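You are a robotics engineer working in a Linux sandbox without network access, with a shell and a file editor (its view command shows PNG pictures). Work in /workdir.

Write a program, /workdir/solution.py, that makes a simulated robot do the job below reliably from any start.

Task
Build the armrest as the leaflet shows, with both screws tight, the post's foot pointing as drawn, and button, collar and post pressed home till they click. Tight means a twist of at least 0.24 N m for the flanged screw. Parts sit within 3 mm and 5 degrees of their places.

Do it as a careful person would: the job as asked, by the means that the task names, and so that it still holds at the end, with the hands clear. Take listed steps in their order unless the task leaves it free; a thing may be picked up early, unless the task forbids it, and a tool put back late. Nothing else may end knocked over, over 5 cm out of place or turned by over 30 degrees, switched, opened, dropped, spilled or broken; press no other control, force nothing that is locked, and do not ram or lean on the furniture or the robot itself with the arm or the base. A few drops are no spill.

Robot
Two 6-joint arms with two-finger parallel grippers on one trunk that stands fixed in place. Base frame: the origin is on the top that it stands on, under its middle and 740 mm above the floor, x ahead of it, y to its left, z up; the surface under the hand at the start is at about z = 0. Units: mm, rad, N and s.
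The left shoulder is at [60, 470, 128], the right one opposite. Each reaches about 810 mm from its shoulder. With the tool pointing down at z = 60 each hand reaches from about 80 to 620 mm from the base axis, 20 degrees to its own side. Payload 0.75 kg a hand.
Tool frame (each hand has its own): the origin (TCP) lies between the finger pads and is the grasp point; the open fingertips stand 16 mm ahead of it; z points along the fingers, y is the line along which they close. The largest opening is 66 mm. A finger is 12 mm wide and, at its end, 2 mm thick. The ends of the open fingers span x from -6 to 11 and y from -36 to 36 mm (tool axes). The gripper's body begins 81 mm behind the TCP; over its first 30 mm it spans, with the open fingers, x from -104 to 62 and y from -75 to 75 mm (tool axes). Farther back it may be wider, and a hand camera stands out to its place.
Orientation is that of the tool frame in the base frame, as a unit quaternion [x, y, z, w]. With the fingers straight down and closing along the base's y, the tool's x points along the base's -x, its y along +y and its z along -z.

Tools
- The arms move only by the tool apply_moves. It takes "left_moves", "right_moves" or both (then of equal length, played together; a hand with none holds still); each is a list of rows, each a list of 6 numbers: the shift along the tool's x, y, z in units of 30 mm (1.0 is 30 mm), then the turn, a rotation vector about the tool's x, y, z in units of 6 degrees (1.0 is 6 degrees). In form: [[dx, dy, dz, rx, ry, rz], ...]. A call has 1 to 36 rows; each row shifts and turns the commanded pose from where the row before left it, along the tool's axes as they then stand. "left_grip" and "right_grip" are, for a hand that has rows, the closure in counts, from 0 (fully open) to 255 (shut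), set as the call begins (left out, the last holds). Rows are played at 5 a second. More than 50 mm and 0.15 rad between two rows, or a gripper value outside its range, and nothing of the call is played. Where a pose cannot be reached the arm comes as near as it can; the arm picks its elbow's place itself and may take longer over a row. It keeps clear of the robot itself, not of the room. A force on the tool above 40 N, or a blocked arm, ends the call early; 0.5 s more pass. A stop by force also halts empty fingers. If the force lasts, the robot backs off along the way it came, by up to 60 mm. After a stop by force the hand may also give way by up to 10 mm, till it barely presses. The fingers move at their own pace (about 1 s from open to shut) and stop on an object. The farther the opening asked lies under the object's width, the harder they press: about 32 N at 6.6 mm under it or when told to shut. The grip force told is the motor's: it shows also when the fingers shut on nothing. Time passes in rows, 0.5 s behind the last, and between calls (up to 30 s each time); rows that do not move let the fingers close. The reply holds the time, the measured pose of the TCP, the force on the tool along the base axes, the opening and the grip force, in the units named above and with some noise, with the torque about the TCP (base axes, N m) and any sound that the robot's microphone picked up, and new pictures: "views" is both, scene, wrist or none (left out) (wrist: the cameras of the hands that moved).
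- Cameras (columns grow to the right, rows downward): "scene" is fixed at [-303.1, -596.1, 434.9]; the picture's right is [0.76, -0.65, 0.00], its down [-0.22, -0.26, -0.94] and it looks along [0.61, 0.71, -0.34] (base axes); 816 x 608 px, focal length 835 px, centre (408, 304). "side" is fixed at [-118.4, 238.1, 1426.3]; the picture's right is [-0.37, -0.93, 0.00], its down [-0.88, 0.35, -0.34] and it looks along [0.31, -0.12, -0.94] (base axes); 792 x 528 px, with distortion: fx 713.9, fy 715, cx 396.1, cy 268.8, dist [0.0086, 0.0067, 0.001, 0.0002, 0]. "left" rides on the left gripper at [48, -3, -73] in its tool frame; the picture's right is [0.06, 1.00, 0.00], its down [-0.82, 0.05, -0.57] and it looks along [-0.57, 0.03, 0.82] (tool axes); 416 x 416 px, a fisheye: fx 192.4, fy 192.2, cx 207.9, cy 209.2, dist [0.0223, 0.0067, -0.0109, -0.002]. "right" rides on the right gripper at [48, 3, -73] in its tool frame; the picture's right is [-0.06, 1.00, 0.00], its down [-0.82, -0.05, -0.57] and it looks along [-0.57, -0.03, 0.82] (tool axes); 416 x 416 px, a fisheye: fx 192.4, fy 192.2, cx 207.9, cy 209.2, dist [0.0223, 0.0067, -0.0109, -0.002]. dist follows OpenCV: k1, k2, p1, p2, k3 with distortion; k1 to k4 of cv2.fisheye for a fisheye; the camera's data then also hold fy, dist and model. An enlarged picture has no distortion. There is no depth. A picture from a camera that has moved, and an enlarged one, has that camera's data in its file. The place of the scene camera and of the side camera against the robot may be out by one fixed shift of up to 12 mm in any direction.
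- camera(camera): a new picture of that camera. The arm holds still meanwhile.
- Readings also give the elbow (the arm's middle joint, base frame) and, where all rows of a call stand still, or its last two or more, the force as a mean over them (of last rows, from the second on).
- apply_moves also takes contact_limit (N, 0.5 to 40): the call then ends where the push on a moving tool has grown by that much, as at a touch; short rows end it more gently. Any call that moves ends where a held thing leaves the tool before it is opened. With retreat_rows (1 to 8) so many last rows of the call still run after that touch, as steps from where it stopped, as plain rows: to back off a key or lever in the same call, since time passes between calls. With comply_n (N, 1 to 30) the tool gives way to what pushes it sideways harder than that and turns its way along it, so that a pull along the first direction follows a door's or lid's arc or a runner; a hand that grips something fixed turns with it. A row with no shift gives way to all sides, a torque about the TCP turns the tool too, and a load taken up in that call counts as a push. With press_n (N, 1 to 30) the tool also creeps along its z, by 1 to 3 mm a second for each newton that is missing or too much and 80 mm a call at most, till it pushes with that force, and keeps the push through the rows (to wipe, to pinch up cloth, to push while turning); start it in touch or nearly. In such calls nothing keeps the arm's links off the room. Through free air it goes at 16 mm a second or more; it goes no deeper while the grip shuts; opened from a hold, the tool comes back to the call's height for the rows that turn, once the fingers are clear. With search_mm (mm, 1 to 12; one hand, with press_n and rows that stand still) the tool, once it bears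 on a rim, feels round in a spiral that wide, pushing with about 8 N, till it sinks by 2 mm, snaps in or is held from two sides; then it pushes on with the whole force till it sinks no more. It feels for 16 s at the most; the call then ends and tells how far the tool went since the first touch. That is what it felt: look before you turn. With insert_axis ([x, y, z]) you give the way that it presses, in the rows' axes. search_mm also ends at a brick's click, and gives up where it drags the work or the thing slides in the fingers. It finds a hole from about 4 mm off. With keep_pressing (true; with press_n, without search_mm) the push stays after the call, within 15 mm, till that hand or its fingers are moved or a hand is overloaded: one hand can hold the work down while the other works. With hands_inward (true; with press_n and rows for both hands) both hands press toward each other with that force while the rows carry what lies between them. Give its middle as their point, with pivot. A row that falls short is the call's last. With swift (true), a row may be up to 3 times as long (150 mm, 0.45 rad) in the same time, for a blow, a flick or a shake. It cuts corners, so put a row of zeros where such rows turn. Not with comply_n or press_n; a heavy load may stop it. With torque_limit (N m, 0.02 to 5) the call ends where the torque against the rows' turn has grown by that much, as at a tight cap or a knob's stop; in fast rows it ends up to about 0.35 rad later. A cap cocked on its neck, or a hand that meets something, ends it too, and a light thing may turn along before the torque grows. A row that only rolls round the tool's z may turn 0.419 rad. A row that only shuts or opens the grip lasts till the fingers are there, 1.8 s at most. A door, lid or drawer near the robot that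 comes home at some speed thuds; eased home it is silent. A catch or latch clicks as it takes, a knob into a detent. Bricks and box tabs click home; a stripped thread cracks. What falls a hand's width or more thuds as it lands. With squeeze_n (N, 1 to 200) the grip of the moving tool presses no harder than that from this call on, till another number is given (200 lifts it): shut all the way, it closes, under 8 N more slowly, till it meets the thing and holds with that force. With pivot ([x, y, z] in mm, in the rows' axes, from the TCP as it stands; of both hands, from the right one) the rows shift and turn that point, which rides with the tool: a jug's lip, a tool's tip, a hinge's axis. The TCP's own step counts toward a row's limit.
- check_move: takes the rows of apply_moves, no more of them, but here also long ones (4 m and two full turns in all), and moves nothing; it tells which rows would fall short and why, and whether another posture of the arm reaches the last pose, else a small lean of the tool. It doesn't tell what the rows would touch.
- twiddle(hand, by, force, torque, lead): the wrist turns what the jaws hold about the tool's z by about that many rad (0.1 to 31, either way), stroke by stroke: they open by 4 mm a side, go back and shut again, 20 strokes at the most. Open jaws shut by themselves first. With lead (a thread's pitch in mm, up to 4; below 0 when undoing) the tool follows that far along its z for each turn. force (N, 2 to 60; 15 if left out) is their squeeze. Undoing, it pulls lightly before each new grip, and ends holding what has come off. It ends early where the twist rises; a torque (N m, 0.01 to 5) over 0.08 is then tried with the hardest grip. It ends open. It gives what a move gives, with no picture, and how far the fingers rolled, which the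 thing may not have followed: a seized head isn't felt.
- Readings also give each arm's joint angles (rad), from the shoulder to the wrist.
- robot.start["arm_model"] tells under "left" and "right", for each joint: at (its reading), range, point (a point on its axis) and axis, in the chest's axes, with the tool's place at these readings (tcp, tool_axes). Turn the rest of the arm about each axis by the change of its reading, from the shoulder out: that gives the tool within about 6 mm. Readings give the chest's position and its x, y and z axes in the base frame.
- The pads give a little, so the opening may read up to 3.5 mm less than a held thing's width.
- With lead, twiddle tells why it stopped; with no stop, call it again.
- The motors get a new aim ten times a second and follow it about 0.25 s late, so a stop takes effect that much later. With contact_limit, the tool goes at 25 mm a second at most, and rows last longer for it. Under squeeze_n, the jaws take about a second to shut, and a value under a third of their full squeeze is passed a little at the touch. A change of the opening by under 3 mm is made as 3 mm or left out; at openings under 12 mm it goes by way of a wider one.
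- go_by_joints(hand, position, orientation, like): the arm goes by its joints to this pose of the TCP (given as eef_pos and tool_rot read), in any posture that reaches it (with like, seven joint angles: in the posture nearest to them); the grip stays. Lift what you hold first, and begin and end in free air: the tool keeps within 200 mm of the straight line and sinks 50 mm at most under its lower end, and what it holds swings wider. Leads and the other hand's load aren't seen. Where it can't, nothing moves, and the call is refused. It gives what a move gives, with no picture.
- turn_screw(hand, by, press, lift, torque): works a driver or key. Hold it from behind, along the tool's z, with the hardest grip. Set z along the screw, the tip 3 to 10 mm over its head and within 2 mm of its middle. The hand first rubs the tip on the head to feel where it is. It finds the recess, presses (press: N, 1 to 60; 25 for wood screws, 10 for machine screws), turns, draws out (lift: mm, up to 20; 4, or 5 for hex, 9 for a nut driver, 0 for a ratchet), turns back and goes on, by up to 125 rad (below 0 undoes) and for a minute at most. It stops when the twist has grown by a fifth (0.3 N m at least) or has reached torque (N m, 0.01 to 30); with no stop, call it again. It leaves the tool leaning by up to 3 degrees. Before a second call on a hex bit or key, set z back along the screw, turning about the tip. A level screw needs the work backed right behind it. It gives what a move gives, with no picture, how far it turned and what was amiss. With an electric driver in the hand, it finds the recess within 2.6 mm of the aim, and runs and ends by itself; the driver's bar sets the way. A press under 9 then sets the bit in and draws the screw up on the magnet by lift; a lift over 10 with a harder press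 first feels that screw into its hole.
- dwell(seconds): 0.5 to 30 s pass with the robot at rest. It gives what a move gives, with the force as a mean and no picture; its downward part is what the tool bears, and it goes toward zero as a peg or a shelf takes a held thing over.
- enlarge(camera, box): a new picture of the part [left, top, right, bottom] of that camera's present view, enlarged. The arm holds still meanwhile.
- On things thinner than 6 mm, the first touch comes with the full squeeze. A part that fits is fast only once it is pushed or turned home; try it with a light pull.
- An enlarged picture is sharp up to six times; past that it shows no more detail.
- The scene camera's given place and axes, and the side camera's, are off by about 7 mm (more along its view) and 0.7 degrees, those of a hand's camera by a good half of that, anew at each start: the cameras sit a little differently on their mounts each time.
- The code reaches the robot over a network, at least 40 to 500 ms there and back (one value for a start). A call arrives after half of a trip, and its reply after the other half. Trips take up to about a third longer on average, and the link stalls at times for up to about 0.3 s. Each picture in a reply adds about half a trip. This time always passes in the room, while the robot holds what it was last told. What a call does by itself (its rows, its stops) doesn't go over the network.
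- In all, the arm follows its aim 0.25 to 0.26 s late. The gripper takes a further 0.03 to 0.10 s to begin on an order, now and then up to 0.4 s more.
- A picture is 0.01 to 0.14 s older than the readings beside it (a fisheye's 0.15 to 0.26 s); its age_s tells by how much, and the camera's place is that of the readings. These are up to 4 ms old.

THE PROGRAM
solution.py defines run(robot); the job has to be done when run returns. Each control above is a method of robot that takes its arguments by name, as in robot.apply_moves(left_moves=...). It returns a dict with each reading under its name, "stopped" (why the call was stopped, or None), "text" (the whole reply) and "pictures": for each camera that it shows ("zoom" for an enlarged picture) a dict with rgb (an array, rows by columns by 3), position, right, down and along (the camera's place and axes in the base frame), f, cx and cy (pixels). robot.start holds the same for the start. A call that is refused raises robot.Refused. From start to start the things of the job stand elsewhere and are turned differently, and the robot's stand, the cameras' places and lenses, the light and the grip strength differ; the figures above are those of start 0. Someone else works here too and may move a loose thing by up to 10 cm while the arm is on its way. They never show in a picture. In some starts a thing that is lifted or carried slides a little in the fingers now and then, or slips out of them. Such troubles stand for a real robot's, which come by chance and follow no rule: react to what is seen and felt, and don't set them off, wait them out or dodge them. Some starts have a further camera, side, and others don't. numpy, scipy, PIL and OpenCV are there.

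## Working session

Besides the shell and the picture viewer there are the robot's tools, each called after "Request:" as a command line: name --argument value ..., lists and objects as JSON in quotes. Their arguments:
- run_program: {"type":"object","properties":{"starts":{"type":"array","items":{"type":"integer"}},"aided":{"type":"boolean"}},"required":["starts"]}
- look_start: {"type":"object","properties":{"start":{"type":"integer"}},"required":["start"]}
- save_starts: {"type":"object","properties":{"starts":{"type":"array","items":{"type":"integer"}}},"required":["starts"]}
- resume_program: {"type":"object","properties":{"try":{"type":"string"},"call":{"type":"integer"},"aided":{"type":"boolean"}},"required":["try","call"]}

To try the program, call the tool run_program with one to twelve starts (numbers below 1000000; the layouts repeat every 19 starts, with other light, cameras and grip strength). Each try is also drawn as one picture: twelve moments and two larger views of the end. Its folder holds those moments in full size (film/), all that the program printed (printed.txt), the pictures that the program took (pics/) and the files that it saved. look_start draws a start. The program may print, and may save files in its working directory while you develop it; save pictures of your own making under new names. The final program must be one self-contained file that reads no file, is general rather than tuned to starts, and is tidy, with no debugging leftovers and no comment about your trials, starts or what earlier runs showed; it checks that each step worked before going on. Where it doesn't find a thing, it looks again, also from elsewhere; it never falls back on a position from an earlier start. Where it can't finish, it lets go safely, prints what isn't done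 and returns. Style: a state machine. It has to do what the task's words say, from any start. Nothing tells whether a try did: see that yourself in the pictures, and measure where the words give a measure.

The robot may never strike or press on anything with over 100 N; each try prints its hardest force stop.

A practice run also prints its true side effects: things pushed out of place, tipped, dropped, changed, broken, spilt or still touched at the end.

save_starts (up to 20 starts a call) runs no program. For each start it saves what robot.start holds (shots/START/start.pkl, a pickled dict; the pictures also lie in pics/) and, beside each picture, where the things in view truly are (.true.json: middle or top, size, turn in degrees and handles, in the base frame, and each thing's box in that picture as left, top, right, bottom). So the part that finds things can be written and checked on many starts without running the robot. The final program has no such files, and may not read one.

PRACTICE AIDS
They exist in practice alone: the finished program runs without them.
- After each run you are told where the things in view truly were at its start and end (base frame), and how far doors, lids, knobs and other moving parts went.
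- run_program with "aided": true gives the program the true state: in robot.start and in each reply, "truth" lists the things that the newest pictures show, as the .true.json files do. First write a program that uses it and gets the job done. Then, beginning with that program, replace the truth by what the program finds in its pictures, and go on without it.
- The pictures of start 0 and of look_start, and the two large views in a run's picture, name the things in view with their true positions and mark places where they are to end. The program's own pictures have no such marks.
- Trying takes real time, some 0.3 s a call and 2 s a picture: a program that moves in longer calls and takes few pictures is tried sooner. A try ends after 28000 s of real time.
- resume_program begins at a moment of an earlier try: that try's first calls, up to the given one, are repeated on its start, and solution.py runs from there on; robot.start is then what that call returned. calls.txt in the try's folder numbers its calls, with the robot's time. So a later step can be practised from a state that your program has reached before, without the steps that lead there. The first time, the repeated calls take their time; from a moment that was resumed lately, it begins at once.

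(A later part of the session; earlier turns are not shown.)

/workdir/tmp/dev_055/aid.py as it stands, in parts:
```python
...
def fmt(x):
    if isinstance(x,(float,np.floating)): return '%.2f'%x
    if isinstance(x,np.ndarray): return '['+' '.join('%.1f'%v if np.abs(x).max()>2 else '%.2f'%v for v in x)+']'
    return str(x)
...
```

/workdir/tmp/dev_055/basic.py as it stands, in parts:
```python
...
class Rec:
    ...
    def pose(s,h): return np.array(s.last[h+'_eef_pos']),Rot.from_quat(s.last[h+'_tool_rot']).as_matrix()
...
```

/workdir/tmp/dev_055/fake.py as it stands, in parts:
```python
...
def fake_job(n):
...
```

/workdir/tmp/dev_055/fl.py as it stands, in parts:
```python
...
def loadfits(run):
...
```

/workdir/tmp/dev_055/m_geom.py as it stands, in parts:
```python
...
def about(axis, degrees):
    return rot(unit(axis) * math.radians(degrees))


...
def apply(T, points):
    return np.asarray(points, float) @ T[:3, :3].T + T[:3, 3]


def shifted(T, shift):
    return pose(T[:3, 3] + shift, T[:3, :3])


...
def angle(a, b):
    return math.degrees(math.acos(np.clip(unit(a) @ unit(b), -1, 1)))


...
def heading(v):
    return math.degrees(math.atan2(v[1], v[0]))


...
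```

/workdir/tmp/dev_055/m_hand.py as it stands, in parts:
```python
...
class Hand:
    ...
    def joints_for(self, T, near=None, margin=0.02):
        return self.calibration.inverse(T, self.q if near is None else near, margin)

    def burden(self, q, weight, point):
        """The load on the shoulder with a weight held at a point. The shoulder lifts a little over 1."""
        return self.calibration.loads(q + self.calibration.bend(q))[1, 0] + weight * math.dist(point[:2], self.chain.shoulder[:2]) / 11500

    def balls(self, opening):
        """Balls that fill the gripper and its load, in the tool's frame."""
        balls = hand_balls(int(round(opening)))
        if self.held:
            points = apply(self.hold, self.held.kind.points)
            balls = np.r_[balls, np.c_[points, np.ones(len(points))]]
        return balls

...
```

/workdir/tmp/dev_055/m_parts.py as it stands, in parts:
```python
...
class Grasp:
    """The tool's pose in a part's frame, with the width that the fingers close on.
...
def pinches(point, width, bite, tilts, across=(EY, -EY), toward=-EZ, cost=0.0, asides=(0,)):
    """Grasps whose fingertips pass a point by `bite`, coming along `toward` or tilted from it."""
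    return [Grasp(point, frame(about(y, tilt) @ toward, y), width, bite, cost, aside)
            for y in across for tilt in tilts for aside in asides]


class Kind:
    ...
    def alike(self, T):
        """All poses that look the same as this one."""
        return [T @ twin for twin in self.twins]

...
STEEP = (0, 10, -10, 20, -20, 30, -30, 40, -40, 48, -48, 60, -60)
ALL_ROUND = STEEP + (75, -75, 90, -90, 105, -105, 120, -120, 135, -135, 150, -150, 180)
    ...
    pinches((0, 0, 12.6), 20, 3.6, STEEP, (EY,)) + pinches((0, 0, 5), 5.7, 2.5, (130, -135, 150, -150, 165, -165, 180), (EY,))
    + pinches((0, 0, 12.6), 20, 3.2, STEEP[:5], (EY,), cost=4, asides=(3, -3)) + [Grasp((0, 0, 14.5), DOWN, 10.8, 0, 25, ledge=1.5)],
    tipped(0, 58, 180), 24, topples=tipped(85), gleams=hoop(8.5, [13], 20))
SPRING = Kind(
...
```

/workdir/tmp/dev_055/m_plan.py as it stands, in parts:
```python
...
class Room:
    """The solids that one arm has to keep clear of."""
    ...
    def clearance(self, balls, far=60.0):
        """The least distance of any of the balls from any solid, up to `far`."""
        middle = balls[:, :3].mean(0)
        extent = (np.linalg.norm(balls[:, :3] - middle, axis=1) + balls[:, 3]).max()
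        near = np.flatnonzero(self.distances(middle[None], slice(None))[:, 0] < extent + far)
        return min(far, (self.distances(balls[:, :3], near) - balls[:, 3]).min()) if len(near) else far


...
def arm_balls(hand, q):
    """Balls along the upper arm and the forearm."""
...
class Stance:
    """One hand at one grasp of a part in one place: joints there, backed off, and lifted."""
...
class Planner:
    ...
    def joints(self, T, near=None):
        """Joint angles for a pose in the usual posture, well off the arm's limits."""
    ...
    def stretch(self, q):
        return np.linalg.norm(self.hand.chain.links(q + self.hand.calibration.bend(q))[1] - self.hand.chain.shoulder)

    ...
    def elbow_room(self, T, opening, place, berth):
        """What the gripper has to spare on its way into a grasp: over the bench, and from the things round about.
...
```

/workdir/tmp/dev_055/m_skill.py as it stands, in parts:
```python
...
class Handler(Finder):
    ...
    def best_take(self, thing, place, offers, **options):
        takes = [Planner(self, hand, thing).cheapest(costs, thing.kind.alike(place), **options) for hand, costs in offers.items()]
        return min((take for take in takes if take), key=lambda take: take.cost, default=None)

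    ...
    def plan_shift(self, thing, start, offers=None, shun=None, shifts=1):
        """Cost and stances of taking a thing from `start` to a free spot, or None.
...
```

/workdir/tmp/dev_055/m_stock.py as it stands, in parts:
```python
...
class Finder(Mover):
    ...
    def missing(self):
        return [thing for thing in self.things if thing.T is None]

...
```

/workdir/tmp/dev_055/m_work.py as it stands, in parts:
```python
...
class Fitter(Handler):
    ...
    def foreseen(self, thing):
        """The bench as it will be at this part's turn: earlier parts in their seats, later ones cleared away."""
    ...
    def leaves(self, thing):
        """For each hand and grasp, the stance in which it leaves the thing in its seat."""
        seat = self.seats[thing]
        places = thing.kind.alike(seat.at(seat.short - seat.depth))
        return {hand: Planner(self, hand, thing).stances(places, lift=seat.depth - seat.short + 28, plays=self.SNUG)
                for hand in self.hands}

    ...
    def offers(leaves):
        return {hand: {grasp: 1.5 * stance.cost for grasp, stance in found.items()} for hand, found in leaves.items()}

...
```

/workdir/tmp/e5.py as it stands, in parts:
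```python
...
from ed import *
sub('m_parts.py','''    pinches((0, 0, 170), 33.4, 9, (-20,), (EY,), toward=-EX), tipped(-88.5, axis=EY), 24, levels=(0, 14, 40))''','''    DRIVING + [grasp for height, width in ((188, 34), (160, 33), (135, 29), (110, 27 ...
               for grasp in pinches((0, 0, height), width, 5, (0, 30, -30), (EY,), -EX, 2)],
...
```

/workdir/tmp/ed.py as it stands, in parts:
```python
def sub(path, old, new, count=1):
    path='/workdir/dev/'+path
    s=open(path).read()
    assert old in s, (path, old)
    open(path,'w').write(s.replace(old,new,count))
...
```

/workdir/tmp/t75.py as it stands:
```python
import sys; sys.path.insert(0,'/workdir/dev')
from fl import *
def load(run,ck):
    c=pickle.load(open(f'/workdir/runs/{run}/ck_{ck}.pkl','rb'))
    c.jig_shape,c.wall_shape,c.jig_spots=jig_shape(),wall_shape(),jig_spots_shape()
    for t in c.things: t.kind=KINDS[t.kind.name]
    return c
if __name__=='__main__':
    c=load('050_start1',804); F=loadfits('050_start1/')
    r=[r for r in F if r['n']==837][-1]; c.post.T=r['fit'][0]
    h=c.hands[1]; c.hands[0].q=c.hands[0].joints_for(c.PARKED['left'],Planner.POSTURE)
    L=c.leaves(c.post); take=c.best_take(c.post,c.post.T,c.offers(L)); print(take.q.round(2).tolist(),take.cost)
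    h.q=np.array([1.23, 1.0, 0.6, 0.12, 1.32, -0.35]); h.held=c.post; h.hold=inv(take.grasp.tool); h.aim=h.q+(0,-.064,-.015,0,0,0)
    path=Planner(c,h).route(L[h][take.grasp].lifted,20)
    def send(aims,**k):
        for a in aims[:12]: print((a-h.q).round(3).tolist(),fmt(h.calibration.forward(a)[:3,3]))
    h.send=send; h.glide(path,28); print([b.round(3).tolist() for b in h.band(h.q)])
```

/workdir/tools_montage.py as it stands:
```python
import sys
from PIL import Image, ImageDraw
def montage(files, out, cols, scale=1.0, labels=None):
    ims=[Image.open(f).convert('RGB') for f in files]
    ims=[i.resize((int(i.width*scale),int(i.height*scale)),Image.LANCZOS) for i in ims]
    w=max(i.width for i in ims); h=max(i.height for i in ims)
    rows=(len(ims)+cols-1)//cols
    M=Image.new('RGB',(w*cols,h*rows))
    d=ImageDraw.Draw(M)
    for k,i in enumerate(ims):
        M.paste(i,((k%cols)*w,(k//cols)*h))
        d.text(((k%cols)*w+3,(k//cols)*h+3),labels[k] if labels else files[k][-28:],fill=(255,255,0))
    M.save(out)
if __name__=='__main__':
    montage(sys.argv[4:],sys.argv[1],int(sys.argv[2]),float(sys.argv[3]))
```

```bash
cd /workdir/tmp; cat t96.py; cat t50.py; cat ../dev/m_kin.py | sed -n 1,90p
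```

```text
import sys; sys.path.insert(0,'/workdir/dev'); sys.path.insert(0,'/workdir/tmp')
from t75 import *
def why(c,hand,thing,g,place,lift=30,plays=(7,5,3.5)):
    pl=Planner(c,hand,thing); T=place@g.tool
    if T[2, 2] > (0.1 if T[2, 3] > 50 else -0.5) or abs(T[2, 1]) > 0.52: return None
    J=[]
    for goal in (T, T @ pose(-Stance.BACK * EZ), shifted(T, lift * EZ)):
        q=pl.joints(goal,J[0] if J else None)
        if q is None:
            q=hand.joints_for(goal,Planner.POSTURE,0.0)
            return 'joints %d %s'%(len(J),None if q is None else (q.round(2).tolist(),round(pl.stretch(q))))
        J.append(q)
    load=max(hand.calibration.loads(q)[1,0] for q in J[::2])
    return 'load %.3f arm %.0f stretch %.0f'%(load,pl.room.clearance(arm_balls(hand,J[0])),max(pl.stretch(q) for q in J))+' '+str([np.round(pl.elbow_room(T,min(66,round(g.width+2*p)),place),1).tolist() for p in plays])
if __name__=='__main__':
  for run,ck in (('051_start36',858),('051_start37',742)):
    c=load(run,ck); c.note=lambda *a:None; s=c.post
    print(run,fmt(c.jig[:3,3]),fmt(s.T[:3,3]),fmt(s.T[:3,2]),fmt(c.leaflet.T[:3,3]),heading(c.leaflet.T[:3,0]))
    for h in c.hands:
        for g in s.kind.grasps:
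            w=why(c,h,s,g,s.T)
            if w and 'None' not in w: print(h.side,g.point[2],round(angle(g.tool[:3,2],EZ)),w)
    L=c.leaves(s)
    for h in L: print(h.side,[(g.point[2],round(angle(g.tool[:3,2],EZ)),round(g.tool[0,2],1),round(st.cost,1)) for g,st in L[h].items()])
import sys; sys.path.insert(0,'/workdir/dev')
from fake import *
class Plan(Job):
    def note(s,*a): pass
    def find_studs(s): pass
    def search(s,*a): pass
    def pick(s,thing,take): s.take=take; return True
    def shift(s,thing,p):
        p=p[1:]
        s.line+=f' <{thing.kind.name[:3]} {p[0].hand.side[0]}{tl(p[0])}/{tl(p[1])} z{p[0].grasp.point[2]:.0f} to {fmt(apply(p[1].place,thing.kind.middle)[:2].round())} tilt {angle(p[1].place[:3,2],EZ):.0f}>'
        thing.T=p[1].place; s.shifts=getattr(s,'shifts',0)+1
        if thing.kind is SCREW and 100>angle(thing.T[:3,2],EZ)>70: thing.T=pose(thing.middle*(1,1,0),about(EZ,heading(thing.T[:3,2])+90))@SCREW.rests[1]
    def mount(s,thing):
        t0=time.time(); leaves=s.leaves(thing); offers=s.offers(leaves)
        try:
            s.fetch(thing,offers); take=s.take
            lv=leaves[take.hand][take.grasp]; s.line+=f' {thing.kind.name[:3]}:{take.hand.side[0]}{tl(take)}/{tl(lv)}{"h"*(take.grasp.ledge>0)}({take.cost:.0f},w{max(st.hand.calibration.loads(q)[1,0] for st in (take,lv) for q in (st.q,st.lifted))*100:.0f})'
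        except Trouble as e: s.line+=f' {thing.kind.name[:3]}:NONE{[len(v) for v in leaves.values()]}@{fmt(thing.middle.round())}{fmt(thing.T[:3,2])}'
        if time.time()-t0>5: s.line+='[%.0fs]'%(time.time()-t0)
        thing.T=s.seats[thing].T; thing.fixed=True
tl=lambda st:'%.0f'%angle(st.T[:3,2],-EZ)
def dry(c,name,driver=True):
    c.__class__=Plan; c.line=name
    if c.missing(): print(name,'missing',[t.kind.name for t in c.missing()]); return
    t0=time.time()
    try: c.do_arrange()
    except Trouble as e: c.line+=f' ARR:{e}'
    c.line+=' A[%.0fs]'%(time.time()-t0)
    for f in (c.do_plate,c.do_sleeve,c.do_insert): f()
    if driver:
        h=c.hands[1]; take=c.best_take(c.driver,c.driver.T,{h:dict.fromkeys(DRIVING,0)}); c.line+=' drv:'+('%.0f'%take.cost if take else 'NONE')
    for f in (c.do_spring,c.do_button,c.do_collar,c.do_post): f()
    print(c.line,flush=True)
if __name__=='__main__':
    for n in (range(int(sys.argv[1]),19,2) if len(sys.argv)==2 else map(int,sys.argv[2:])): dry(fake_job(n),f'{n:2d}')
from m_geom import *


# ---------------------------------------------------------------------------
# Kinematics of one arm: waist, shoulder, elbow, forearm roll, wrist pitch, wrist roll
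# ---------------------------------------------------------------------------
def rot_y(a):
    c, s = math.cos(a), math.sin(a)
    return np.array([[c, 0, s], [0, 1, 0], [-s, 0, c]])


def rot_z(a):
    c, s = math.cos(a), math.sin(a)
    return np.array([[c, -s, 0], [s, c, 0], [0, 0, 1]])


def wrapped(a):
    return (a + math.pi) % (2 * math.pi) - math.pi


class Chain:
    """Joint angles are kept right-handed about the links, whichever way the motors count."""
    JOINTS = [0, 1, 3, 4, 5, 6]
    INWARD = 1.34       # how far the waist turns toward the trunk

    def __init__(self, model, chest):
        points = np.array(model["point"])
        mirror = np.sign(model["axis"][0][2])
        self.signs = vec(mirror, 1, 1, mirror, 1, mirror)
        self.limits = np.sort(np.array(model["range"])[self.JOINTS] * self.signs[:, None], 1)
        self.shoulder = points[1] + chest
        self.limits[0, int(self.shoulder[1] < 0)] = -math.copysign(self.INWARD, self.shoulder[1])
        upper = points[3] - points[1]
        self.upper = np.linalg.norm(upper)
        self.fore = np.linalg.norm(points[5] - points[3])
        self.hand = np.linalg.norm(model["tcp"] - points[5])
        self.crank = math.atan2(math.hypot(upper[0], upper[1]), upper[2]) - model["at"][1]

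    def allows(self, q, margin):
        margins = margin * vec(0.3, 1, 1, 1, 1, 1) if margin > 0 else margin
        return bool(np.all((q > self.limits[:, 0] + margins) & (q < self.limits[:, 1] - margins)))

    def strain(self, points):
        """How awkward it is to work at each of these points on the bench: 0 at a handy distance, infinite out of reach."""
        ahead, across = (points - self.shoulder).T[:2]
        far = np.hypot(ahead, across)
        strain = np.interp(far, (250, 330, 450, 590), (16, 0, 0, 21), np.inf, np.inf)
        return np.where(np.abs(np.arctan2(across, ahead)) < self.INWARD - 0.06, strain, np.inf)

    def links(self, q):
        """Elbow, wrist, the axes of all joints and the tool's pose."""
        base = rot_z(q[0])
        elbow = self.shoulder + self.upper * (base @ rot_y(q[1] + self.crank))[:, 2]
        fore = base @ rot_y(q[1] + q[2])
        wrist = elbow + self.fore * fore[:, 2]
        rolled = fore @ rot_z(q[3])
        R = rolled @ rot_y(q[4]) @ rot_z(q[5])
        axes = np.array([EZ, base[:, 1], base[:, 1], fore[:, 2], rolled[:, 1], R[:, 2]])
        return elbow, wrist, axes, pose(wrist + self.hand * R[:, 2], R)

    def forward(self, q):
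        return self.links(q)[3]

    def jacobian(self, q):
        elbow, wrist, axes, T = self.links(q)
        levers = T[:3, 3] - np.array([self.shoulder, self.shoulder, elbow, wrist, wrist, wrist])
        return np.c_[cross(axes, levers), axes].T

    def solutions(self, T, margin=0.0):
        """The elbow-up joint angles that give this pose."""
        d = T[:3, 3] - self.hand * T[:3, 2] - self.shoulder
        level, far = math.hypot(d[0], d[1]), np.linalg.norm(d)
        if not 120 < far < self.upper + self.fore - 0.5:
            return []
        line = math.atan2(level, d[2])
        lift = math.acos((self.upper ** 2 + far ** 2 - self.fore ** 2) / (2 * self.upper * far))
        drop = math.acos((self.fore ** 2 + far ** 2 - self.upper ** 2) / (2 * self.fore * far))
        waist, shoulder = math.atan2(d[1], d[0]), line - lift - self.crank
        M = (rot_z(waist) @ rot_y(line + drop)).T @ T[:3, :3]
        pitch = math.acos(np.clip(M[2, 2], -1, 1))
        found = []
        for s in (1, -1):
            q = vec(waist, shoulder, line + drop - shoulder, math.atan2(s * M[1, 2], s * M[0, 2]),
                    s * pitch, math.atan2(s * M[2, 1], -s * M[2, 0]))
            if self.allows(q, margin):
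                found.append(q)
        return found

    def inverse(self, T, near, margin=0.0):
        return min(self.solutions(T, margin), key=lambda q: np.abs(q - near).sum(), default=None)
```

```bash
cd /workdir; python tools_montage.py tmp/m.png 2 0.9 runs/055_start55/film/00_0s.png runs/055_start56/film/00_0s.png runs/055_start56/n038_inspect.jpg runs/055_start56/n037_examine.jpg
```

```text
(no output)
```

View /workdir/tmp/m.png

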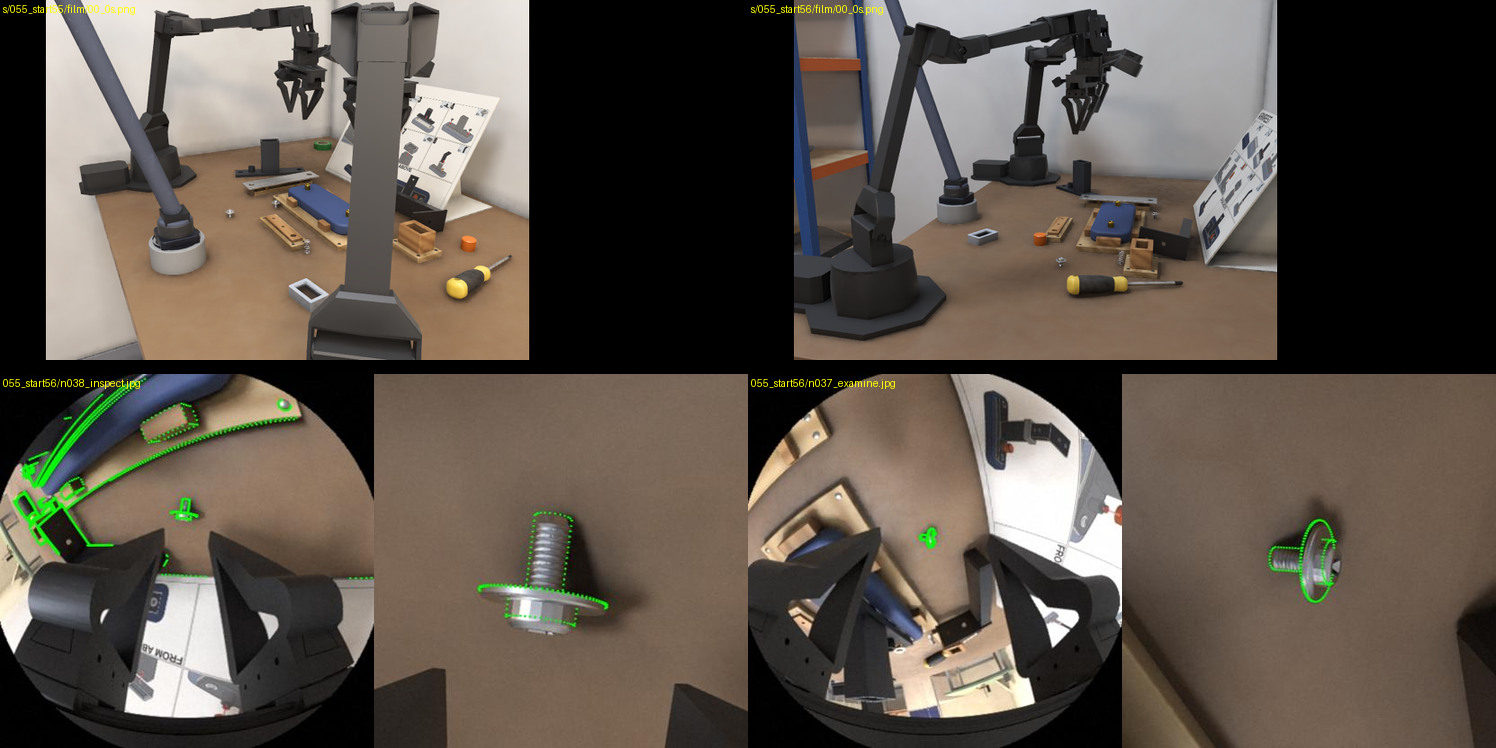

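```bash
cd /workdir/tmp; cat > t96.py <<'E'
import sys; sys.path.insert(0,'/workdir/dev'); sys.path.insert(0,'/workdir/tmp')
from t75 import *
def why(c,hand,thing,g,place,lift=30,plays=(7,5,3.5)):
    pl=Planner(c,hand,thing); T=place@g.tool
    if T[2, 2] > (0.1 if T[2, 3] > 50 else -0.5) or abs(T[2, 1]) > 0.52: return None
    J=[]
    for goal in (T, T @ pose(-Stance.BACK * EZ), shifted(T, lift * EZ)):
        q=pl.joints(goal,J[0] if J else None)
        if q is None:
            q=hand.joints_for(goal,Planner.POSTURE,0.0)
            return 'joints %d %s'%(len(J),None if q is None else (q.round(2).tolist(),round(pl.stretch(q))))
        J.append(q)
    k=thing.kind
    load=max(hand.burden(q,k.weight,apply(place,k.middle)) for q in J[::2])
    return 'lean %.0f load %.3f arm %.0f stretch %.0f'%(angle(T[:3,2],-EZ),load,pl.room.clearance(arm_balls(hand,J[0])),max(pl.stretch(q) for q in J))+' '+str([np.round(pl.elbow_room(T,min(66,round(g.width+2*p)),place,3.5),1).tolist() for p in plays])
if __name__=='__main__':
  for run,ck in (('055_start55',61),('055_start55',644),('055_start56',61)):
    c=load(run,ck); c.note=lambda *a:None; s=c.post
    print(run,fmt(c.jig[:3,3]),fmt(s.T[:3,3]),fmt(s.T[:3,2]),fmt(c.leaflet.T[:3,3]),heading(c.leaflet.T[:3,0]), fmt(np.degrees(c.hands[1].calibration.x[:9])))
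    for h in c.hands:
        for g in s.kind.grasps:
            w=why(c,h,s,g,s.T)
            if w and 'None' not in w: print(h.side,g.point[2],round(angle(g.tool[:3,2],EZ)),w)
    with c.foreseen(s): L=c.leaves(s)
    for h in L: print(h.side,[(g.point[2],round(angle(g.tool[:3,2],EZ)),round(g.tool[0,2],1),round(st.cost,1)) for g,st in L[h].items()])
E
python t96.py | sed 's/np.float64//g'
```

```text
055_start55 [341.5 36.9 0.0] [510.9 16.1 20.7] [0.01 -1.00 0.03] [514.8 269.1 -0.5] 2.2273966154345124 [0.19 0.33 -0.17 -1.99 1.16 -0.48 -0.16 0.00 -0.14]
right 122.0 107 lean 18 load 1.049 arm 60 stretch 590 [[12.1, 10.0], [12.4, 10.0], [12.6, 10.0]]
right 122.0 98 joints 0 ([0.6, 1.08, 0.44, 0.22, 1.66, -0.94], 601)
right 122.0 118 lean 28 load 1.025 arm 60 stretch 565 [[11.8, -2.0], [12.1, -2.0], [12.3, -2.0]]
right 111.0 107 lean 18 load 1.060 arm 60 stretch 595 [[11.8, 10.0], [12.1, 10.0], [12.4, 10.0]]
right 111.0 118 lean 28 load 1.034 arm 60 stretch 570 [[11.5, 10.0], [11.8, 10.0], [12.0, 10.0]]
right 95.0 107 joints 1 ([0.57, 1.06, 0.38, 0.35, 1.66, -0.93], 603)
right 45.0 120 joints 2 ([0.61, 1.05, 0.48, 0.53, 1.42, -0.94], 600)
left [((122.0), 107, (1.0), 8.5), ((122.0), 98, (1.0), (11.0)), ((111.0), 107, (1.0), (11.4)), ((111.0), 118, (0.9), (8.3))]
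right [((122.0), 107, (-1.0), 8.5), ((122.0), 98, (-1.0), (11.0)), ((111.0), 107, (-1.0), (11.4)), ((111.0), 118, (-0.9), (8.4))]
055_start55 [341.5 36.9 0.0] [511.2 15.9 20.0] [0.01 -1.00 0.03] [514.8 269.1 -0.5] 2.2273966154345124 [0.14 0.20 0.08 -1.97 0.96 -0.54 -0.00 -0.01 0.03]
right 122.0 107 lean 17 load 1.048 arm 60 stretch 588 [[12.3, 10.0], [12.6, 10.0], [12.9, 10.0]]
right 122.0 98 joints 0 ([0.61, 1.07, 0.47, 0.21, 1.64, -0.94], 600)
right 122.0 118 lean 27 load 1.023 arm 60 stretch 564 [[12.0, -2.0], [12.3, -2.0], [12.5, -2.0]]
right 111.0 107 lean 17 load 1.058 arm 60 stretch 594 [[12.0, 10.0], [12.3, 10.0], [12.5, 10.0]]
right 111.0 118 lean 27 load 1.033 arm 60 stretch 569 [[11.7, 10.0], [11.9, 10.0], [12.2, 10.0]]
right 95.0 107 joints 1 ([0.58, 1.04, 0.42, 0.33, 1.63, -0.94], 602)
right 45.0 120 lean 29 load 1.090 arm 60 stretch 599 [[9.5, 10.0], [9.8, 10.0], [10.0, 10.0]]
left [((122.0), 107, (1.0), 8.5), ((122.0), 98, (1.0), (11.0)), ((111.0), 107, (1.0), (11.4)), ((111.0), 118, (0.9), (8.3))]
right [((122.0), 107, (-1.0), 8.5), ((122.0), 98, (-1.0), (11.0)), ((111.0), 107, (-1.0), (11.4)), ((111.0), 118, (-0.9), (8.4))]
055_start56 [396.4 -1.1 -0.0] [555.7 5.2 19.6] [-0.10 -0.99 0.03] [586.5 38.4 0.1] 0.5778164604594181 [-0.21 -0.31 -0.04 0.23 1.04 1.85 0.33 0.05 0.11]
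right 122.0 107 lean 17 load 1.064 arm 60 stretch 591 [[12.2, 3.7], [12.5, 3.7], [12.7, 3.7]]
right 122.0 118 lean 27 load 1.037 arm 60 stretch 566 [[11.9, -2.0], [12.2, -2.0], [12.4, -2.0]]
right 111.0 107 lean 17 load 1.075 arm 60 stretch 597 [[11.9, 2.4], [12.1, 2.4], [12.4, 2.4]]
right 111.0 118 lean 27 load 1.047 arm 60 stretch 571 [[11.5, 2.1], [11.8, 2.1], [12.0, 2.1]]
right 95.0 107 joints 0 ([0.56, 1.09, 0.46, 0.29, 1.52, -0.93], 601)
right 45.0 120 joints 0 ([0.57, 1.11, 0.48, 0.47, 1.34, -0.95], 600)
left [((122.0), 107, (1.0), 8.5), ((122.0), 98, (1.0), (11.0)), ((111.0), 107, (1.0), (11.4)), ((111.0), 118, (0.9), (8.3))]
right [((122.0), 107, (-1.0), 8.5), ((122.0), 98, (-1.0), (11.0)), ((111.0), 107, (-1.0), (11.4)), ((111.0), 118, (-0.9), (8.3))]
```

```bash
cd /workdir/tmp; cat > t101.py <<'E'
from t96 import *
c=load('055_start56',147); c.note=lambda *a:None
F=loadfits('055_start56')
for n in (214,250):
  r=[r for r in F if r['n']==n][-1]; s=c.screws[1]
  c.screws[0].T=c.seats[c.screws[0]].T; c.screws[0].fixed=True
  for T in (r['start'],r['fit'][0]):
    s.T=T; print(fmt(s.middle),fmt(T[:3,2]))
    L=c.leaves(s); O=c.offers(L)
    for h in c.hands:
        best={}
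        for g in s.kind.grasps:
            for k,P in enumerate(s.kind.alike(T)):
                w=why(c,h,s,g,P)
                if w and 'None' not in w and n==214 and T is not r['start']: print(h.side,g.width,round(angle(g.tool[:3,2],-EZ)),k,g in O[h],w)
    print(c.best_take(s,T,O), c.plan_shift(s,T,O))
E
python t101.py | sed 's/np.float64//g' | cut -c1-150 | awk 'NR<70'
```

```text
[509.8 51.4 6.4] [0.84 -0.11 0.53]
None None
[508.7 49.5 7.0] [0.81 -0.20 0.56]
left 20 60 5 True joints 0 ([-0.7, 1.17, 0.31, -0.18, 1.56, 2.78], 605)
left 20 60 16 True joints 0 ([-0.62, 1.13, 0.44, -0.42, 1.46, -0.1], 601)
right 20 60 8 True joints 2 ([0.78, 1.09, 0.43, 0.24, 1.22, -2.48], 602)
right 20 60 20 False joints 0 ([0.77, 1.14, 0.43, 0.24, 1.18, 0.65], 602)
None None
[509.9 50.7 6.4] [0.83 -0.16 0.53]
None None
[509.6 49.3 6.2] [0.82 -0.23 0.52]
None None
```

```bash
cd /workdir; for d in runs/05[0-5]_*; do if [ -f $d/log.txt ]; then awk -v d=$(basename $d) '/ inspect /{ if ($11+0<0.95) print d,$0}' $d/log.txt | sed -e 's/moved \[[^]]*\]//' | cut -c1-150 | head -2; fi; done; cat dev/fake.py
```

```text
050_start16 523 815s inspect r spring sh 0.89 n 57 sc 0.89  p [346.2 -20.3 63.0] tilt 0 ERR [0.47 0.19 -0.95] yaw -166 tilt 0 z 51.0 #71
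050_start9 162 208s inspect r screw sh 0.00 n 0 sc 0.00  p [194.7 -144.2 8.0] tilt 0 ERR [-0.15 0.48 -1.00] yaw 110 tilt 0 z 0.0 #30
051_start27 3141 6211s inspect r post sh 0.22 n 133 sc 0.38  p [46.2 -327.4 68.8] tilt 112  #554
051_start29 204 340s inspect l screw sh 0.00 n 0 sc 0.00  p [294.6 61.8 8.0] tilt 0 ERR [0.47 -0.52 -1.00] yaw -40 tilt 0 z 0.0 #40
051_start35 643 966s inspect r button sh 0.15 n 34 sc 0.13  p [505.3 -85.0 11.0] tilt 1 ERR [-0.5 27.6 0.0] yaw -178 tilt 0 z 0.0 #88
053_start37 306 395s inspect l plate sh 0.28 n 226 sc 0.34  p [397.2 555.9 32.5] tilt 3 ERR [4.5 566.0 -7.5] yaw -90 tilt 0 z 38.0 #35
053_start43 707 1016s inspect r spring sh 0.83 n 53 sc 0.83  p [394.7 -65.5 63.0] tilt 1 ERR [0.45 -0.04 -0.96] yaw 118 tilt 0 z 51.0 #89
053_start44 214 265s inspect r screw sh 0.33 n 53 sc 0.33  p [389.9 -105.9 57.5] tilt 1 ERR [-1.8 -1.3 3.5] yaw -35 tilt 0 z 45.0 #36
054_start39 79 144s inspect l screw sh 0.10 n 11 sc 0.03  p [236.7 1.6 8.0] tilt 180 ERR [4.1 -1.2 -1.0] yaw -16 tilt 180 z 0.0 #15
054_start44 798 1110s inspect r collar sh 0.35 n 139 sc 0.64  p [517.4 -47.0 8.1] tilt 2 ERR [14.8 36.5 -0.9] yaw -23 tilt 0 z 0.0 #105
054_start48 146 249s inspect r screw sh 1.00 n 13 sc 0.33  p [287.3 -75.3 8.1] tilt 0 ERR [0.05 -0.00 -0.94] yaw 71 tilt 0 z 0.0 #29
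054_start48 170 284s inspect r screw sh 1.00 n 19 sc 0.47  p [287.4 -75.2 8.0] tilt 0 ERR [0.17 0.01 -0.97] yaw 71 tilt 0 z 0.0 #33
054_start49 178 258s inspect l screw sh 0.03 n 3 sc 0.00  p [269.6 101.5 8.0] tilt 0 ERR [0.39 -0.03 -0.98] yaw -114 tilt 0 z 0.0 #34
055_start52 146 268s inspect r screw sh 0.00 n 0 sc 0.00  p [482.4 -86.3 8.0] tilt 0 ERR [-0.10 0.83 -1.00] yaw -131 tilt 0 z 0.0 #29
055_start55 561 1004s inspect r button sh 0.00 n 0 sc 0.00  p [507.6 -215.2 11.0] tilt 0 ERR [58.0 53.6 0.0] yaw -46 tilt 0 z 0.0 #75
055_start56 188 271s inspect l screw sh 0.12 n 19 sc 0.06  p [471.5 123.1 7.9] tilt 0 ERR [-14.0 2.3 -1.1] yaw 68 tilt 0 z 0.0 #35
055_start58 337 503s inspect l screw sh 0.09 n 14 sc 0.82  p [186.6 64.9 8.0] tilt 0 ERR [-1.2 3.3 -1.0] yaw -17 tilt 180 z 0.0 #53
"""dry run of planning only"""
from aid import *
import json,glob
class FakeRobot:
    Refused=Exception
    def __init__(s,n):
        s.start=pickle.load(open(f'/workdir/shots/{n}/start.pkl','rb')); seen={}
        for f in glob.glob(f'/workdir/shots/{n}/pics/*.true.json'):
            for t in json.load(open(f))['things']: seen[(t['name'],tuple(t['centre']))]=t
        s.start['truth']=list(seen.values())
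def fake_job(n):
    r=FakeRobot(n); c=Job(r); screws=list(c.screws)
    for t in r.start['truth']:
        p=vec(*t['centre']); R=about(EZ,t['yaw'])
        if t['name']=='leaflet': c.leaflet.T=pose((p[0],p[1],0),about(EZ,t['yaw']+90))@pose((-96.5,0,0))
        elif t['name']=='cross screwdriver': c.driver.T=driver_pose(t)
        elif t['name']=='arm pad': c.jig=pose(p*(1,1,0)); c.pad.T=c.jig.copy()
        elif t['name']=='arm post':
            fs=[f for f in glob.glob('/workdir/tmp/big_*.pkl') if int(f.split('start')[-1][:-4])%19==n%19]
            if fs:
                M=pickle.load(open('/workdir/runs/'+fs[0].split('big_')[1][:-4]+'/survey.pkl','rb'))['M']
                c.post.T=inv(M)@dict(pickle.load(open(fs[0],'rb')))['post']
            else:
                R=about(EZ,304 if n==0 else t['yaw'])@about(EY,-88.5); c.post.T=pose(p-R@POST.middle,R)
        elif t['name'] in NAMES:
            kind=NAMES[t['name']]; th=screws.pop() if kind is SCREW else [x for x in c.things if x.kind is kind][0]
            rest=min(kind.rests,key=lambda T:abs(angle(T[:3,2],EZ)-t['tilt']))
            th.T=pose((p[0],p[1],min(LEVELS,key=lambda l:abs(l-t['foot_top_z'][0]))),R)@rest
    return c
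```

```bash
cd /workdir/tmp; cat > t102.py <<'E'
"""Monte Carlo: small parts moved by up to 10 cm; can some hand take them?"""
import sys; sys.path.insert(0,'/workdir/dev')
from fake import *
rng=np.random.default_rng(int(sys.argv[1])); t0=time.time(); tally=collections.Counter()
jobs={}
while time.time()-t0<float(sys.argv[2]):
    n=int(rng.integers(19))
    c=jobs.setdefault(n,None) or fake_job(n); jobs[n]=c; c.note=lambda *a:None
    if c.missing(): continue
    th=[c.screws[0],c.screws[1],c.screws[0],c.screws[1],c.spring,c.button,c.collar][rng.integers(7)]
    keep={t:t.T for t in c.things}; parts=list(c.seats)
    for p in parts[:parts.index(th)]: p.T=c.seats[p].T
    k=th.kind; r=int(rng.integers(2)) if k is SCREW else 0 if k is not SPRING else int(rng.integers(2))
    a=rng.uniform(0,360); spot=th.middle*(1,1,0)+rng.uniform(30,100)*about(EZ,a)@EX
    th.T=pose(spot,about(EZ,rng.uniform(0,360)))@k.rests[r]
    room=Planner(c,c.hands[0],th).room; cl=room.clearance(th.balls())
    if cl>4 and spot[0]>70:
        free={h:dict.fromkeys(k.grasps,0) for h in c.hands}
        take=c.best_take(th,th.T,free); st=''
        if not take and hasattr(th,'strained'):
            th.strained=True; take=c.best_take(th,th.T,free); th.strained=False; st='strained'
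        tally[k.name,r,st,bool(take)]+=1
        if not take:
            loose=Room([(t.kind.shape,t.T) for t in c.things if t is not th and t in parts[parts.index(th):]+[c.driver]]).clearance(th.balls(),99)
            print(n,k.name,r,fmt(spot[:2]),'jig',fmt((spot-c.jig[:3,3])[:2]),'axis %.0f'%heading(th.T[:3,2]),'clear %.0f loose %.0f'%(cl,loose),'dist',[round(math.dist(spot[:2],h.chain.shoulder[:2])) for h in c.hands],flush=True)
    for t,T in keep.items(): t.T=T
print(sorted(tally.items()))
E
(python t102.py 1 100 > o1.txt &  python t102.py 2 100 > o2.txt; wait); cat o1.txt o2.txt | sort -k2,3 | cut -c1-400
```

```text
[(('button', 0, '', False), 1), (('button', 0, '', True), 136), (('collar', 0, '', False), 3), (('collar', 0, '', True), 177), (('screw', 0, '', False), 2), (('screw', 0, '', True), 336), (('screw', 1, '', False), 38), (('screw', 1, '', True), 344), (('spring', 0, '', True), 99), (('spring', 1, '', False), 2), (('spring', 1, '', True), 82)]
[(('button', 0, '', True), 148), (('collar', 0, '', False), 3), (('collar', 0, '', True), 165), (('screw', 0, '', False), 5), (('screw', 0, '', True), 337), (('screw', 1, '', False), 35), (('screw', 1, '', True), 315), (('spring', 0, '', True), 95), (('spring', 1, '', False), 2), (('spring', 1, '', True), 91)]
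16 button 0 [501.3 -34.9] jig [156.3 -69.9] axis 0 clear 4 loose 4 dist [671, 620]
1 collar 0 [507.2 -41.8] jig [112.2 -76.8] axis 0 clear 10 loose 10 dist [680, 619]
1 collar 0 [524.4 8.9] jig [129.4 -26.1] axis 0 clear 5 loose 5 dist [654, 667]
1 collar 0 [532.7 -39.4] jig [137.7 -74.4] axis 0 clear 15 loose 15 dist [695, 639]
16 collar 0 [506.4 -87.2] jig [161.4 -122.2] axis 0 clear 5 loose 9 dist [714, 588]
3 collar 0 [624.1 -106.1] jig [229.1 -141.1] axis 0 clear 11 loose 99 dist [806, 671]
6 collar 0 [514.1 22.5] jig [119.1 37.5] axis 0 clear 22 loose 99 dist [638, 670]
13 screw 0 [474.0 -7.8] jig [79.0 7.2] axis 0 clear 4 loose 53 dist [632, 620]
16 screw 0 [439.1 23.8] jig [94.1 -11.2] axis 0 clear 8 loose 8 dist [586, 623]
16 screw 0 [506.7 -12.1] jig [161.7 -47.1] axis 0 clear 16 loose 16 dist [657, 640]
16 screw 0 [514.5 4.2] jig [169.5 -30.8] axis 0 clear 8 loose 25 dist [651, 657]
18 screw 0 [474.4 27.4] jig [79.4 42.4] axis 0 clear 4 loose 70 dist [606, 647]
4 screw 0 [122.2 359.9] jig [-172.8 374.9] axis 0 clear 4 loose 99 dist [126, 832]
4 screw 0 [160.1 362.9] jig [-134.9 377.9] axis 0 clear 25 loose 99 dist [147, 839]
0 screw 1 [326.4 -232.4] jig [-18.6 -267.4] axis -86 clear 8 loose 8 dist [751, 357]
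0 screw 1 [332.8 -207.1] jig [-12.2 -242.1] axis -10 clear 6 loose 6 dist [730, 379]
0 screw 1 [392.0 -230.9] jig [47.0 -265.9] axis -24 clear 6 loose 6 dist [776, 409]
0 screw 1 [450.2 -20.2] jig [105.2 -55.2] axis 13 clear 6 loose 6 dist [626, 595]
0 screw 1 [460.3 -8.8] jig [115.3 -43.8] axis -4 clear 10 loose 10 dist [624, 611]
0 screw 1 [518.2 46.7] jig [173.2 11.7] axis 117 clear 7 loose 70 dist [624, 691]
1 screw 1 [237.4 77.4] jig [-157.6 42.4] axis -129 clear 6 loose 47 dist [431, 575]
1 screw 1 [300.8 0.4] jig [-94.2 -34.6] axis 51 clear 4 loose 84 dist [528, 528]
1 screw 1 [315.9 22.3] jig [-79.1 -12.7] axis 119 clear 7 loose 64 dist [516, 555]
10 screw 1 [291.1 -136.4] jig [-103.9 -121.4] axis -63 clear 5 loose 5 dist [649, 406]
10 screw 1 [305.3 5.6] jig [-89.7 20.6] axis 129 clear 5 loose 61 dist [525, 535]
10 screw 1 [318.4 83.9] jig [-76.6 98.9] axis 139 clear 5 loose 99 dist [465, 611]
10 screw 1 [318.8 -97.7] jig [-76.2 -82.7] axis 130 clear 5 loose 35 dist [624, 453]
10 screw 1 [325.7 155.6] jig [-69.3 170.6] axis 25 clear 7 loose 99 dist [412, 680]
11 screw 1 [343.0 159.2] jig [-52.0 174.2] axis 110 clear 5 loose 99 dist [420, 690]
11 screw 1 [475.4 -172.0] jig [80.4 -157.0] axis 46 clear 6 loose 78 dist [765, 511]
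11 screw 1 [481.2 -18.1] jig [86.2 -3.1] axis 19 clear 13 loose 99 dist [645, 618]
12 screw 1 [321.2 219.1] jig [-73.8 234.1] axis 168 clear 4 loose 99 dist [362, 737]
12 screw 1 [509.8 -94.6] jig [114.8 -79.6] axis 179 clear 17 loose 17 dist [722, 586]
12 screw 1 [551.9 -65.6] jig [156.9 -50.6] axis -7 clear 16 loose 70 dist [727, 637]
13 screw 1 [120.9 -104.8] jig [-274.1 -89.8] axis 135 clear 60 loose 99 dist [578, 370]
13 screw 1 [491.6 -0.5] jig [96.6 14.5] axis 176 clear 22 loose 62 dist [639, 638]
13 screw 1 [534.0 84.2] jig [139.0 99.2] axis -28 clear 39 loose 99 dist [611, 729]
13 screw 1 [539.7 -34.4] jig [144.7 -19.4] axis 79 clear 32 loose 51 dist [696, 648]
13 screw 1 [546.9 -25.7] jig [151.9 -10.7] axis 71 clear 25 loose 61 dist [695, 659]
13 screw 1 [548.3 2.6] jig [153.3 17.6] axis -32 clear 24 loose 86 dist [676, 680]
13 screw 1 [562.7 69.5] jig [167.7 84.5] axis -139 clear 13 loose 99 dist [643, 737]
14 screw 1 [431.8 -8.8] jig [86.8 -43.8] axis 35 clear 9 loose 9 dist [606, 592]
14 screw 1 [508.2 -74.6] jig [163.2 -109.6] axis 52 clear 13 loose 97 dist [705, 598]
14 screw 1 [510.5 -45.7] jig [165.5 -80.7] axis 41 clear 11 loose 71 dist [685, 619]
15 screw 1 [106.9 -22.7] jig [-288.1 -57.7] axis 172 clear 40 loose 56 dist [495, 450]
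15 screw 1 [140.3 0.8] jig [-254.7 -34.2] axis 173 clear 17 loose 17 dist [476, 478]
15 screw 1 [406.1 -294.1] jig [11.1 -329.1] axis 70 clear 8 loose 8 dist [839, 388]
15 screw 1 [468.9 -237.3] jig [73.9 -272.3] axis 34 clear 11 loose 16 dist [817, 470]
15 screw 1 [72.6 -78.5] jig [-322.4 -113.5] axis 133 clear 37 loose 99 dist [549, 392]
15 screw 1 [85.3 -39.4] jig [-309.7 -74.4] axis 129 clear 24 loose 79 dist [510, 431]
16 screw 1 [101.4 -61.9] jig [-243.6 -96.9] axis 74 clear 48 loose 99 dist [534, 410]
16 screw 1 [120.2 -33.5] jig [-224.8 -68.5] axis -139 clear 54 loose 99 dist [507, 441]
16 screw 1 [124.1 50.9] jig [-220.9 15.9] axis -156 clear 60 loose 99 dist [424, 525]
16 screw 1 [138.7 7.0] jig [-206.3 -28.0] axis -165 clear 53 loose 99 dist [470, 483]
16 screw 1 [438.0 -24.8] jig [93.0 -59.8] axis -164 clear 14 loose 14 dist [623, 584]
16 screw 1 [490.6 -15.5] jig [145.6 -50.5] axis -36 clear 4 loose 4 dist [649, 626]
16 screw 1 [496.9 16.5] jig [151.9 -18.5] axis -153 clear 10 loose 10 dist [630, 654]
16 screw 1 [502.9 10.8] jig [157.9 -24.2] axis -135 clear 15 loose 15 dist [638, 654]
16 screw 1 [503.6 16.1] jig [158.6 -18.9] axis 22 clear 19 loose 19 dist [635, 658]
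16 screw 1 [80.0 -11.2] jig [-265.0 -46.2] axis -86 clear 12 loose 99 dist [482, 459]
16 screw 1 [96.0 42.4] jig [-249.0 7.4] axis -170 clear 35 loose 99 dist [429, 514]
17 screw 1 [112.5 124.3] jig [-232.5 89.3] axis -159 clear 60 loose 99 dist [350, 597]
17 screw 1 [83.9 166.7] jig [-261.1 131.7] axis -159 clear 60 loose 99 dist [304, 637]
18 screw 1 [554.5 84.9] jig [159.5 99.9] axis -15 clear 18 loose 99 dist [627, 743]
2 screw 1 [201.7 9.3] jig [-193.3 24.3] axis -165 clear 4 loose 4 dist [482, 500]
2 screw 1 [237.0 17.0] jig [-158.0 32.0] axis -124 clear 6 loose 35 dist [486, 518]
2 screw 1 [447.2 156.1] jig [52.2 171.1] axis -17 clear 9 loose 99 dist [498, 736]
2 screw 1 [473.2 131.9] jig [78.2 146.9] axis -65 clear 5 loose 99 dist [534, 730]
2 screw 1 [477.0 21.5] jig [82.0 36.5] axis 111 clear 6 loose 86 dist [612, 645]
2 screw 1 [496.3 197.4] jig [101.3 212.4] axis -104 clear 11 loose 99 dist [514, 797]
2 screw 1 [550.2 35.0] jig [155.2 50.0] axis -85 clear 22 loose 99 dist [655, 704]
2 screw 1 [564.9 139.7] jig [169.9 154.7] axis 14 clear 8 loose 99 dist [603, 792]
2 screw 1 [567.6 51.5] jig [172.6 66.5] axis -106 clear 6 loose 99 dist [658, 728]
3 screw 1 [314.2 -36.5] jig [-80.8 -71.5] axis -52 clear 5 loose 26 dist [567, 503]
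4 screw 1 [116.1 358.6] jig [-178.9 373.6] axis -115 clear 6 loose 99 dist [125, 830]
4 screw 1 [134.0 17.6] jig [-161.0 32.6] axis -72 clear 5 loose 63 dist [458, 493]
4 screw 1 [140.7 346.7] jig [-154.3 361.7] axis 49 clear 25 loose 99 dist [147, 821]
4 screw 1 [152.9 352.0] jig [-142.1 367.0] axis -172 clear 27 loose 99 dist [150, 827]
4 screw 1 [163.8 362.9] jig [-131.2 377.9] axis 52 clear 27 loose 99 dist [149, 839]
5 screw 1 [87.3 -143.0] jig [-307.7 -128.0] axis 100 clear 60 loose 99 dist [614, 328]
6 screw 1 [315.2 -111.1] jig [-79.8 -96.1] axis -131 clear 8 loose 43 dist [635, 440]
7 screw 1 [282.4 176.5] jig [-112.6 191.5] axis 111 clear 4 loose 99 dist [368, 684]
7 screw 1 [321.1 155.1] jig [-73.9 170.1] axis 31 clear 8 loose 99 dist [409, 677]
7 screw 1 [477.6 -127.7] jig [82.6 -112.7] axis -17 clear 5 loose 5 dist [729, 540]
8 screw 1 [276.0 190.8] jig [-119.0 205.8] axis 91 clear 9 loose 80 dist [353, 695]
9 screw 1 [102.6 -170.1] jig [-242.4 -255.1] axis 174 clear 60 loose 99 dist [642, 303]
9 screw 1 [108.1 -110.1] jig [-236.9 -195.1] axis -149 clear 49 loose 49 dist [582, 363]
12 spring 1 [485.7 -10.0] jig [90.7 5.0] axis -154 clear 12 loose 99 dist [642, 627]
12 spring 1 [562.6 -10.7] jig [167.6 4.3] axis 105 clear 8 loose 99 dist [695, 681]
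6 spring 1 [473.1 -113.9] jig [78.1 -98.9] axis -75 clear 4 loose 55 dist [715, 545]
9 spring 1 [452.2 23.0] jig [107.2 -62.0] axis -135 clear 6 loose 6 dist [595, 630]
```

```bash
cd /workdir/tmp; cat > e1.py <<'E'
from ed import *
sub('m_parts.py','''    + pinches((0, 0, 12.6), 20, 3.2, STEEP[:5], (EY,), cost=4, asides=(3, -3)) + [Grasp((0, 0, 14.5), DOWN, 10.8, 0, 25, ledge=1.5)],''',
'''    + pinches((0, 0, 12.6), 20, 3.2, STEEP[:5], (EY,), cost=4, asides=(3, -3)) + [Grasp((0, 0, 14.5), DOWN, 10.8, 0, 25, ledge=1.5)]
    + pinches((0, 0, 12.6), 20, 2.5, ALL_ROUND[11:19], (EY,), cost=3),''')
E
python e1.py; (python t102.py 1 60 > o1.txt &  python t102.py 2 60 > o2.txt; wait); cat o1.txt o2.txt | sort -k2,3 | cut -c1-400 | grep "screw 1\|^\["; grep -n "def screw_shape" -A22 ../dev/m_shapes.py; grep -n "^FINGER_OUTLINE" -B3 -A40 ../dev/m_shapes.py
```

```text
[(('button', 0, '', False), 1), (('button', 0, '', True), 64), (('collar', 0, '', False), 1), (('collar', 0, '', True), 78), (('screw', 0, '', False), 1), (('screw', 0, '', True), 191), (('screw', 1, '', False), 5), (('screw', 1, '', True), 200), (('spring', 0, '', True), 53), (('spring', 1, '', False), 2), (('spring', 1, '', True), 42)]
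[(('button', 0, '', True), 70), (('collar', 0, '', True), 83), (('screw', 0, '', False), 4), (('screw', 0, '', True), 183), (('screw', 1, '', False), 11), (('screw', 1, '', True), 168), (('spring', 0, '', True), 52), (('spring', 1, '', False), 2), (('spring', 1, '', True), 42)]
0 screw 1 [332.8 -207.1] jig [-12.2 -242.1] axis -10 clear 6 loose 6 dist [730, 379]
0 screw 1 [518.2 46.7] jig [173.2 11.7] axis 117 clear 7 loose 70 dist [624, 691]
10 screw 1 [291.1 -136.4] jig [-103.9 -121.4] axis -63 clear 5 loose 5 dist [649, 406]
10 screw 1 [318.4 83.9] jig [-76.6 98.9] axis 139 clear 5 loose 99 dist [465, 611]
11 screw 1 [481.2 -18.1] jig [86.2 -3.1] axis 19 clear 13 loose 99 dist [645, 618]
12 screw 1 [321.2 219.1] jig [-73.8 234.1] axis 168 clear 4 loose 99 dist [362, 737]
12 screw 1 [509.8 -94.6] jig [114.8 -79.6] axis 179 clear 17 loose 17 dist [722, 586]
14 screw 1 [431.8 -8.8] jig [86.8 -43.8] axis 35 clear 9 loose 9 dist [606, 592]
16 screw 1 [438.0 -24.8] jig [93.0 -59.8] axis -164 clear 14 loose 14 dist [623, 584]
16 screw 1 [490.6 -15.5] jig [145.6 -50.5] axis -36 clear 4 loose 4 dist [649, 626]
2 screw 1 [237.0 17.0] jig [-158.0 32.0] axis -124 clear 6 loose 35 dist [486, 518]
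2 screw 1 [447.2 156.1] jig [52.2 171.1] axis -17 clear 9 loose 99 dist [498, 736]
4 screw 1 [116.1 358.6] jig [-178.9 373.6] axis -115 clear 6 loose 99 dist [125, 830]
4 screw 1 [134.0 17.6] jig [-161.0 32.6] axis -72 clear 5 loose 63 dist [458, 493]
4 screw 1 [163.8 362.9] jig [-131.2 377.9] axis 52 clear 27 loose 99 dist [149, 839]
7 screw 1 [282.4 176.5] jig [-112.6 191.5] axis 111 clear 4 loose 99 dist [368, 684]
104:def screw_shape():
105-    shape = Shape(0.8)
106-    shape.drum(0, 0, 0, 12, 2.85, weight=0.5)
107-    shape.ring(0, 0, 0.3, 2.7, up=-1, weight=0.5)
108-    shape.drum(0, 0, 12, 13, 10, weight=0)
109-    shape.ring(0, 0, 12.5, 10, lean=0.2)
110-    shape.ring(0, 0, 12.3, 10, up=-1, weight=0.3)
111-    shape.drum(0, 0, 13, 16, 5.4, weight=0.3)
112-    shape.ring(0, 0, 13, 5.4, up=-1, weight=0.3)
113-    shape.ring(0, 0, 16, 5.4, lean=1, weight=0.3)
114-    return shape
115-
116-
117-def spring_shape():
118-    shape = Shape(0.8)
119-    shape.drum(0, 0, 0, 26, 5.4)
120-    shape.ring(0, 0, 25.5, 5.4)
121-    shape.ring(0, 0, 0.5, 5.4, up=-1)
122-    return shape
123-
124-
125-def button_shape():
126-    shape = Shape(1.0)
205-    return shape
206-
207-
208:FINGER_OUTLINE = np.array([(5.14, 0, 0), (5.14, 1.54, 0), (16, 26, -55), (22, 26, -57), (25, 30, -64), (24, 31, -72),
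209-                           (16, 34, -78), (16, 34, -92), (-22, 7, -92), (-37, 7, -70), (-21.7, 4.7, -46), (-5.14, 0, 0)])
210-
211-
212-@functools.cache
213-def hand_balls(opening):
214-    """Balls (x, y, z, radius) that fill the fingers and the gripper, in the tool's frame."""
215-    balls = []
216-    for height in (0.5, 4, 8, 13, 19, 26, 35, 46, 58, 72, 86):
217-        back = min(height, 62)
218-        inner, outer = 0.1 * back, 1.54 + 0.45 * back
219-        near, far, radius = 5.14 + 0.2 * back + 8 * (height > 50), -5.14 - 0.4 * back, 0.5 + 0.08 * back
220-        for x in (near - radius, (near + far) / 2, far + radius):
221-            for y in (inner + radius, outer - radius):
222-                balls += [(TIP[0] + x, s * (opening / 2 + y), TIP[2] - height, radius) for s in (1, -1)]
223-    balls += [(x, y, -85, 12) for x in (-14, 0, 14) for y in (-63, -42, -21, 0, 21, 42, 63)]
224-    balls += [(x, y, -98, 17) for x in (-24, 24) for y in (-58, -29, 0, 29, 58)]
225-    balls += [(53, 0, -80, 15), (-55, 0, -130, 22), (-85, 0, -128, 30), (0, 0, -135, 32), (0, 0, -170, 32), (0, 0, -200, 34)]
226-    return np.array(balls)
```

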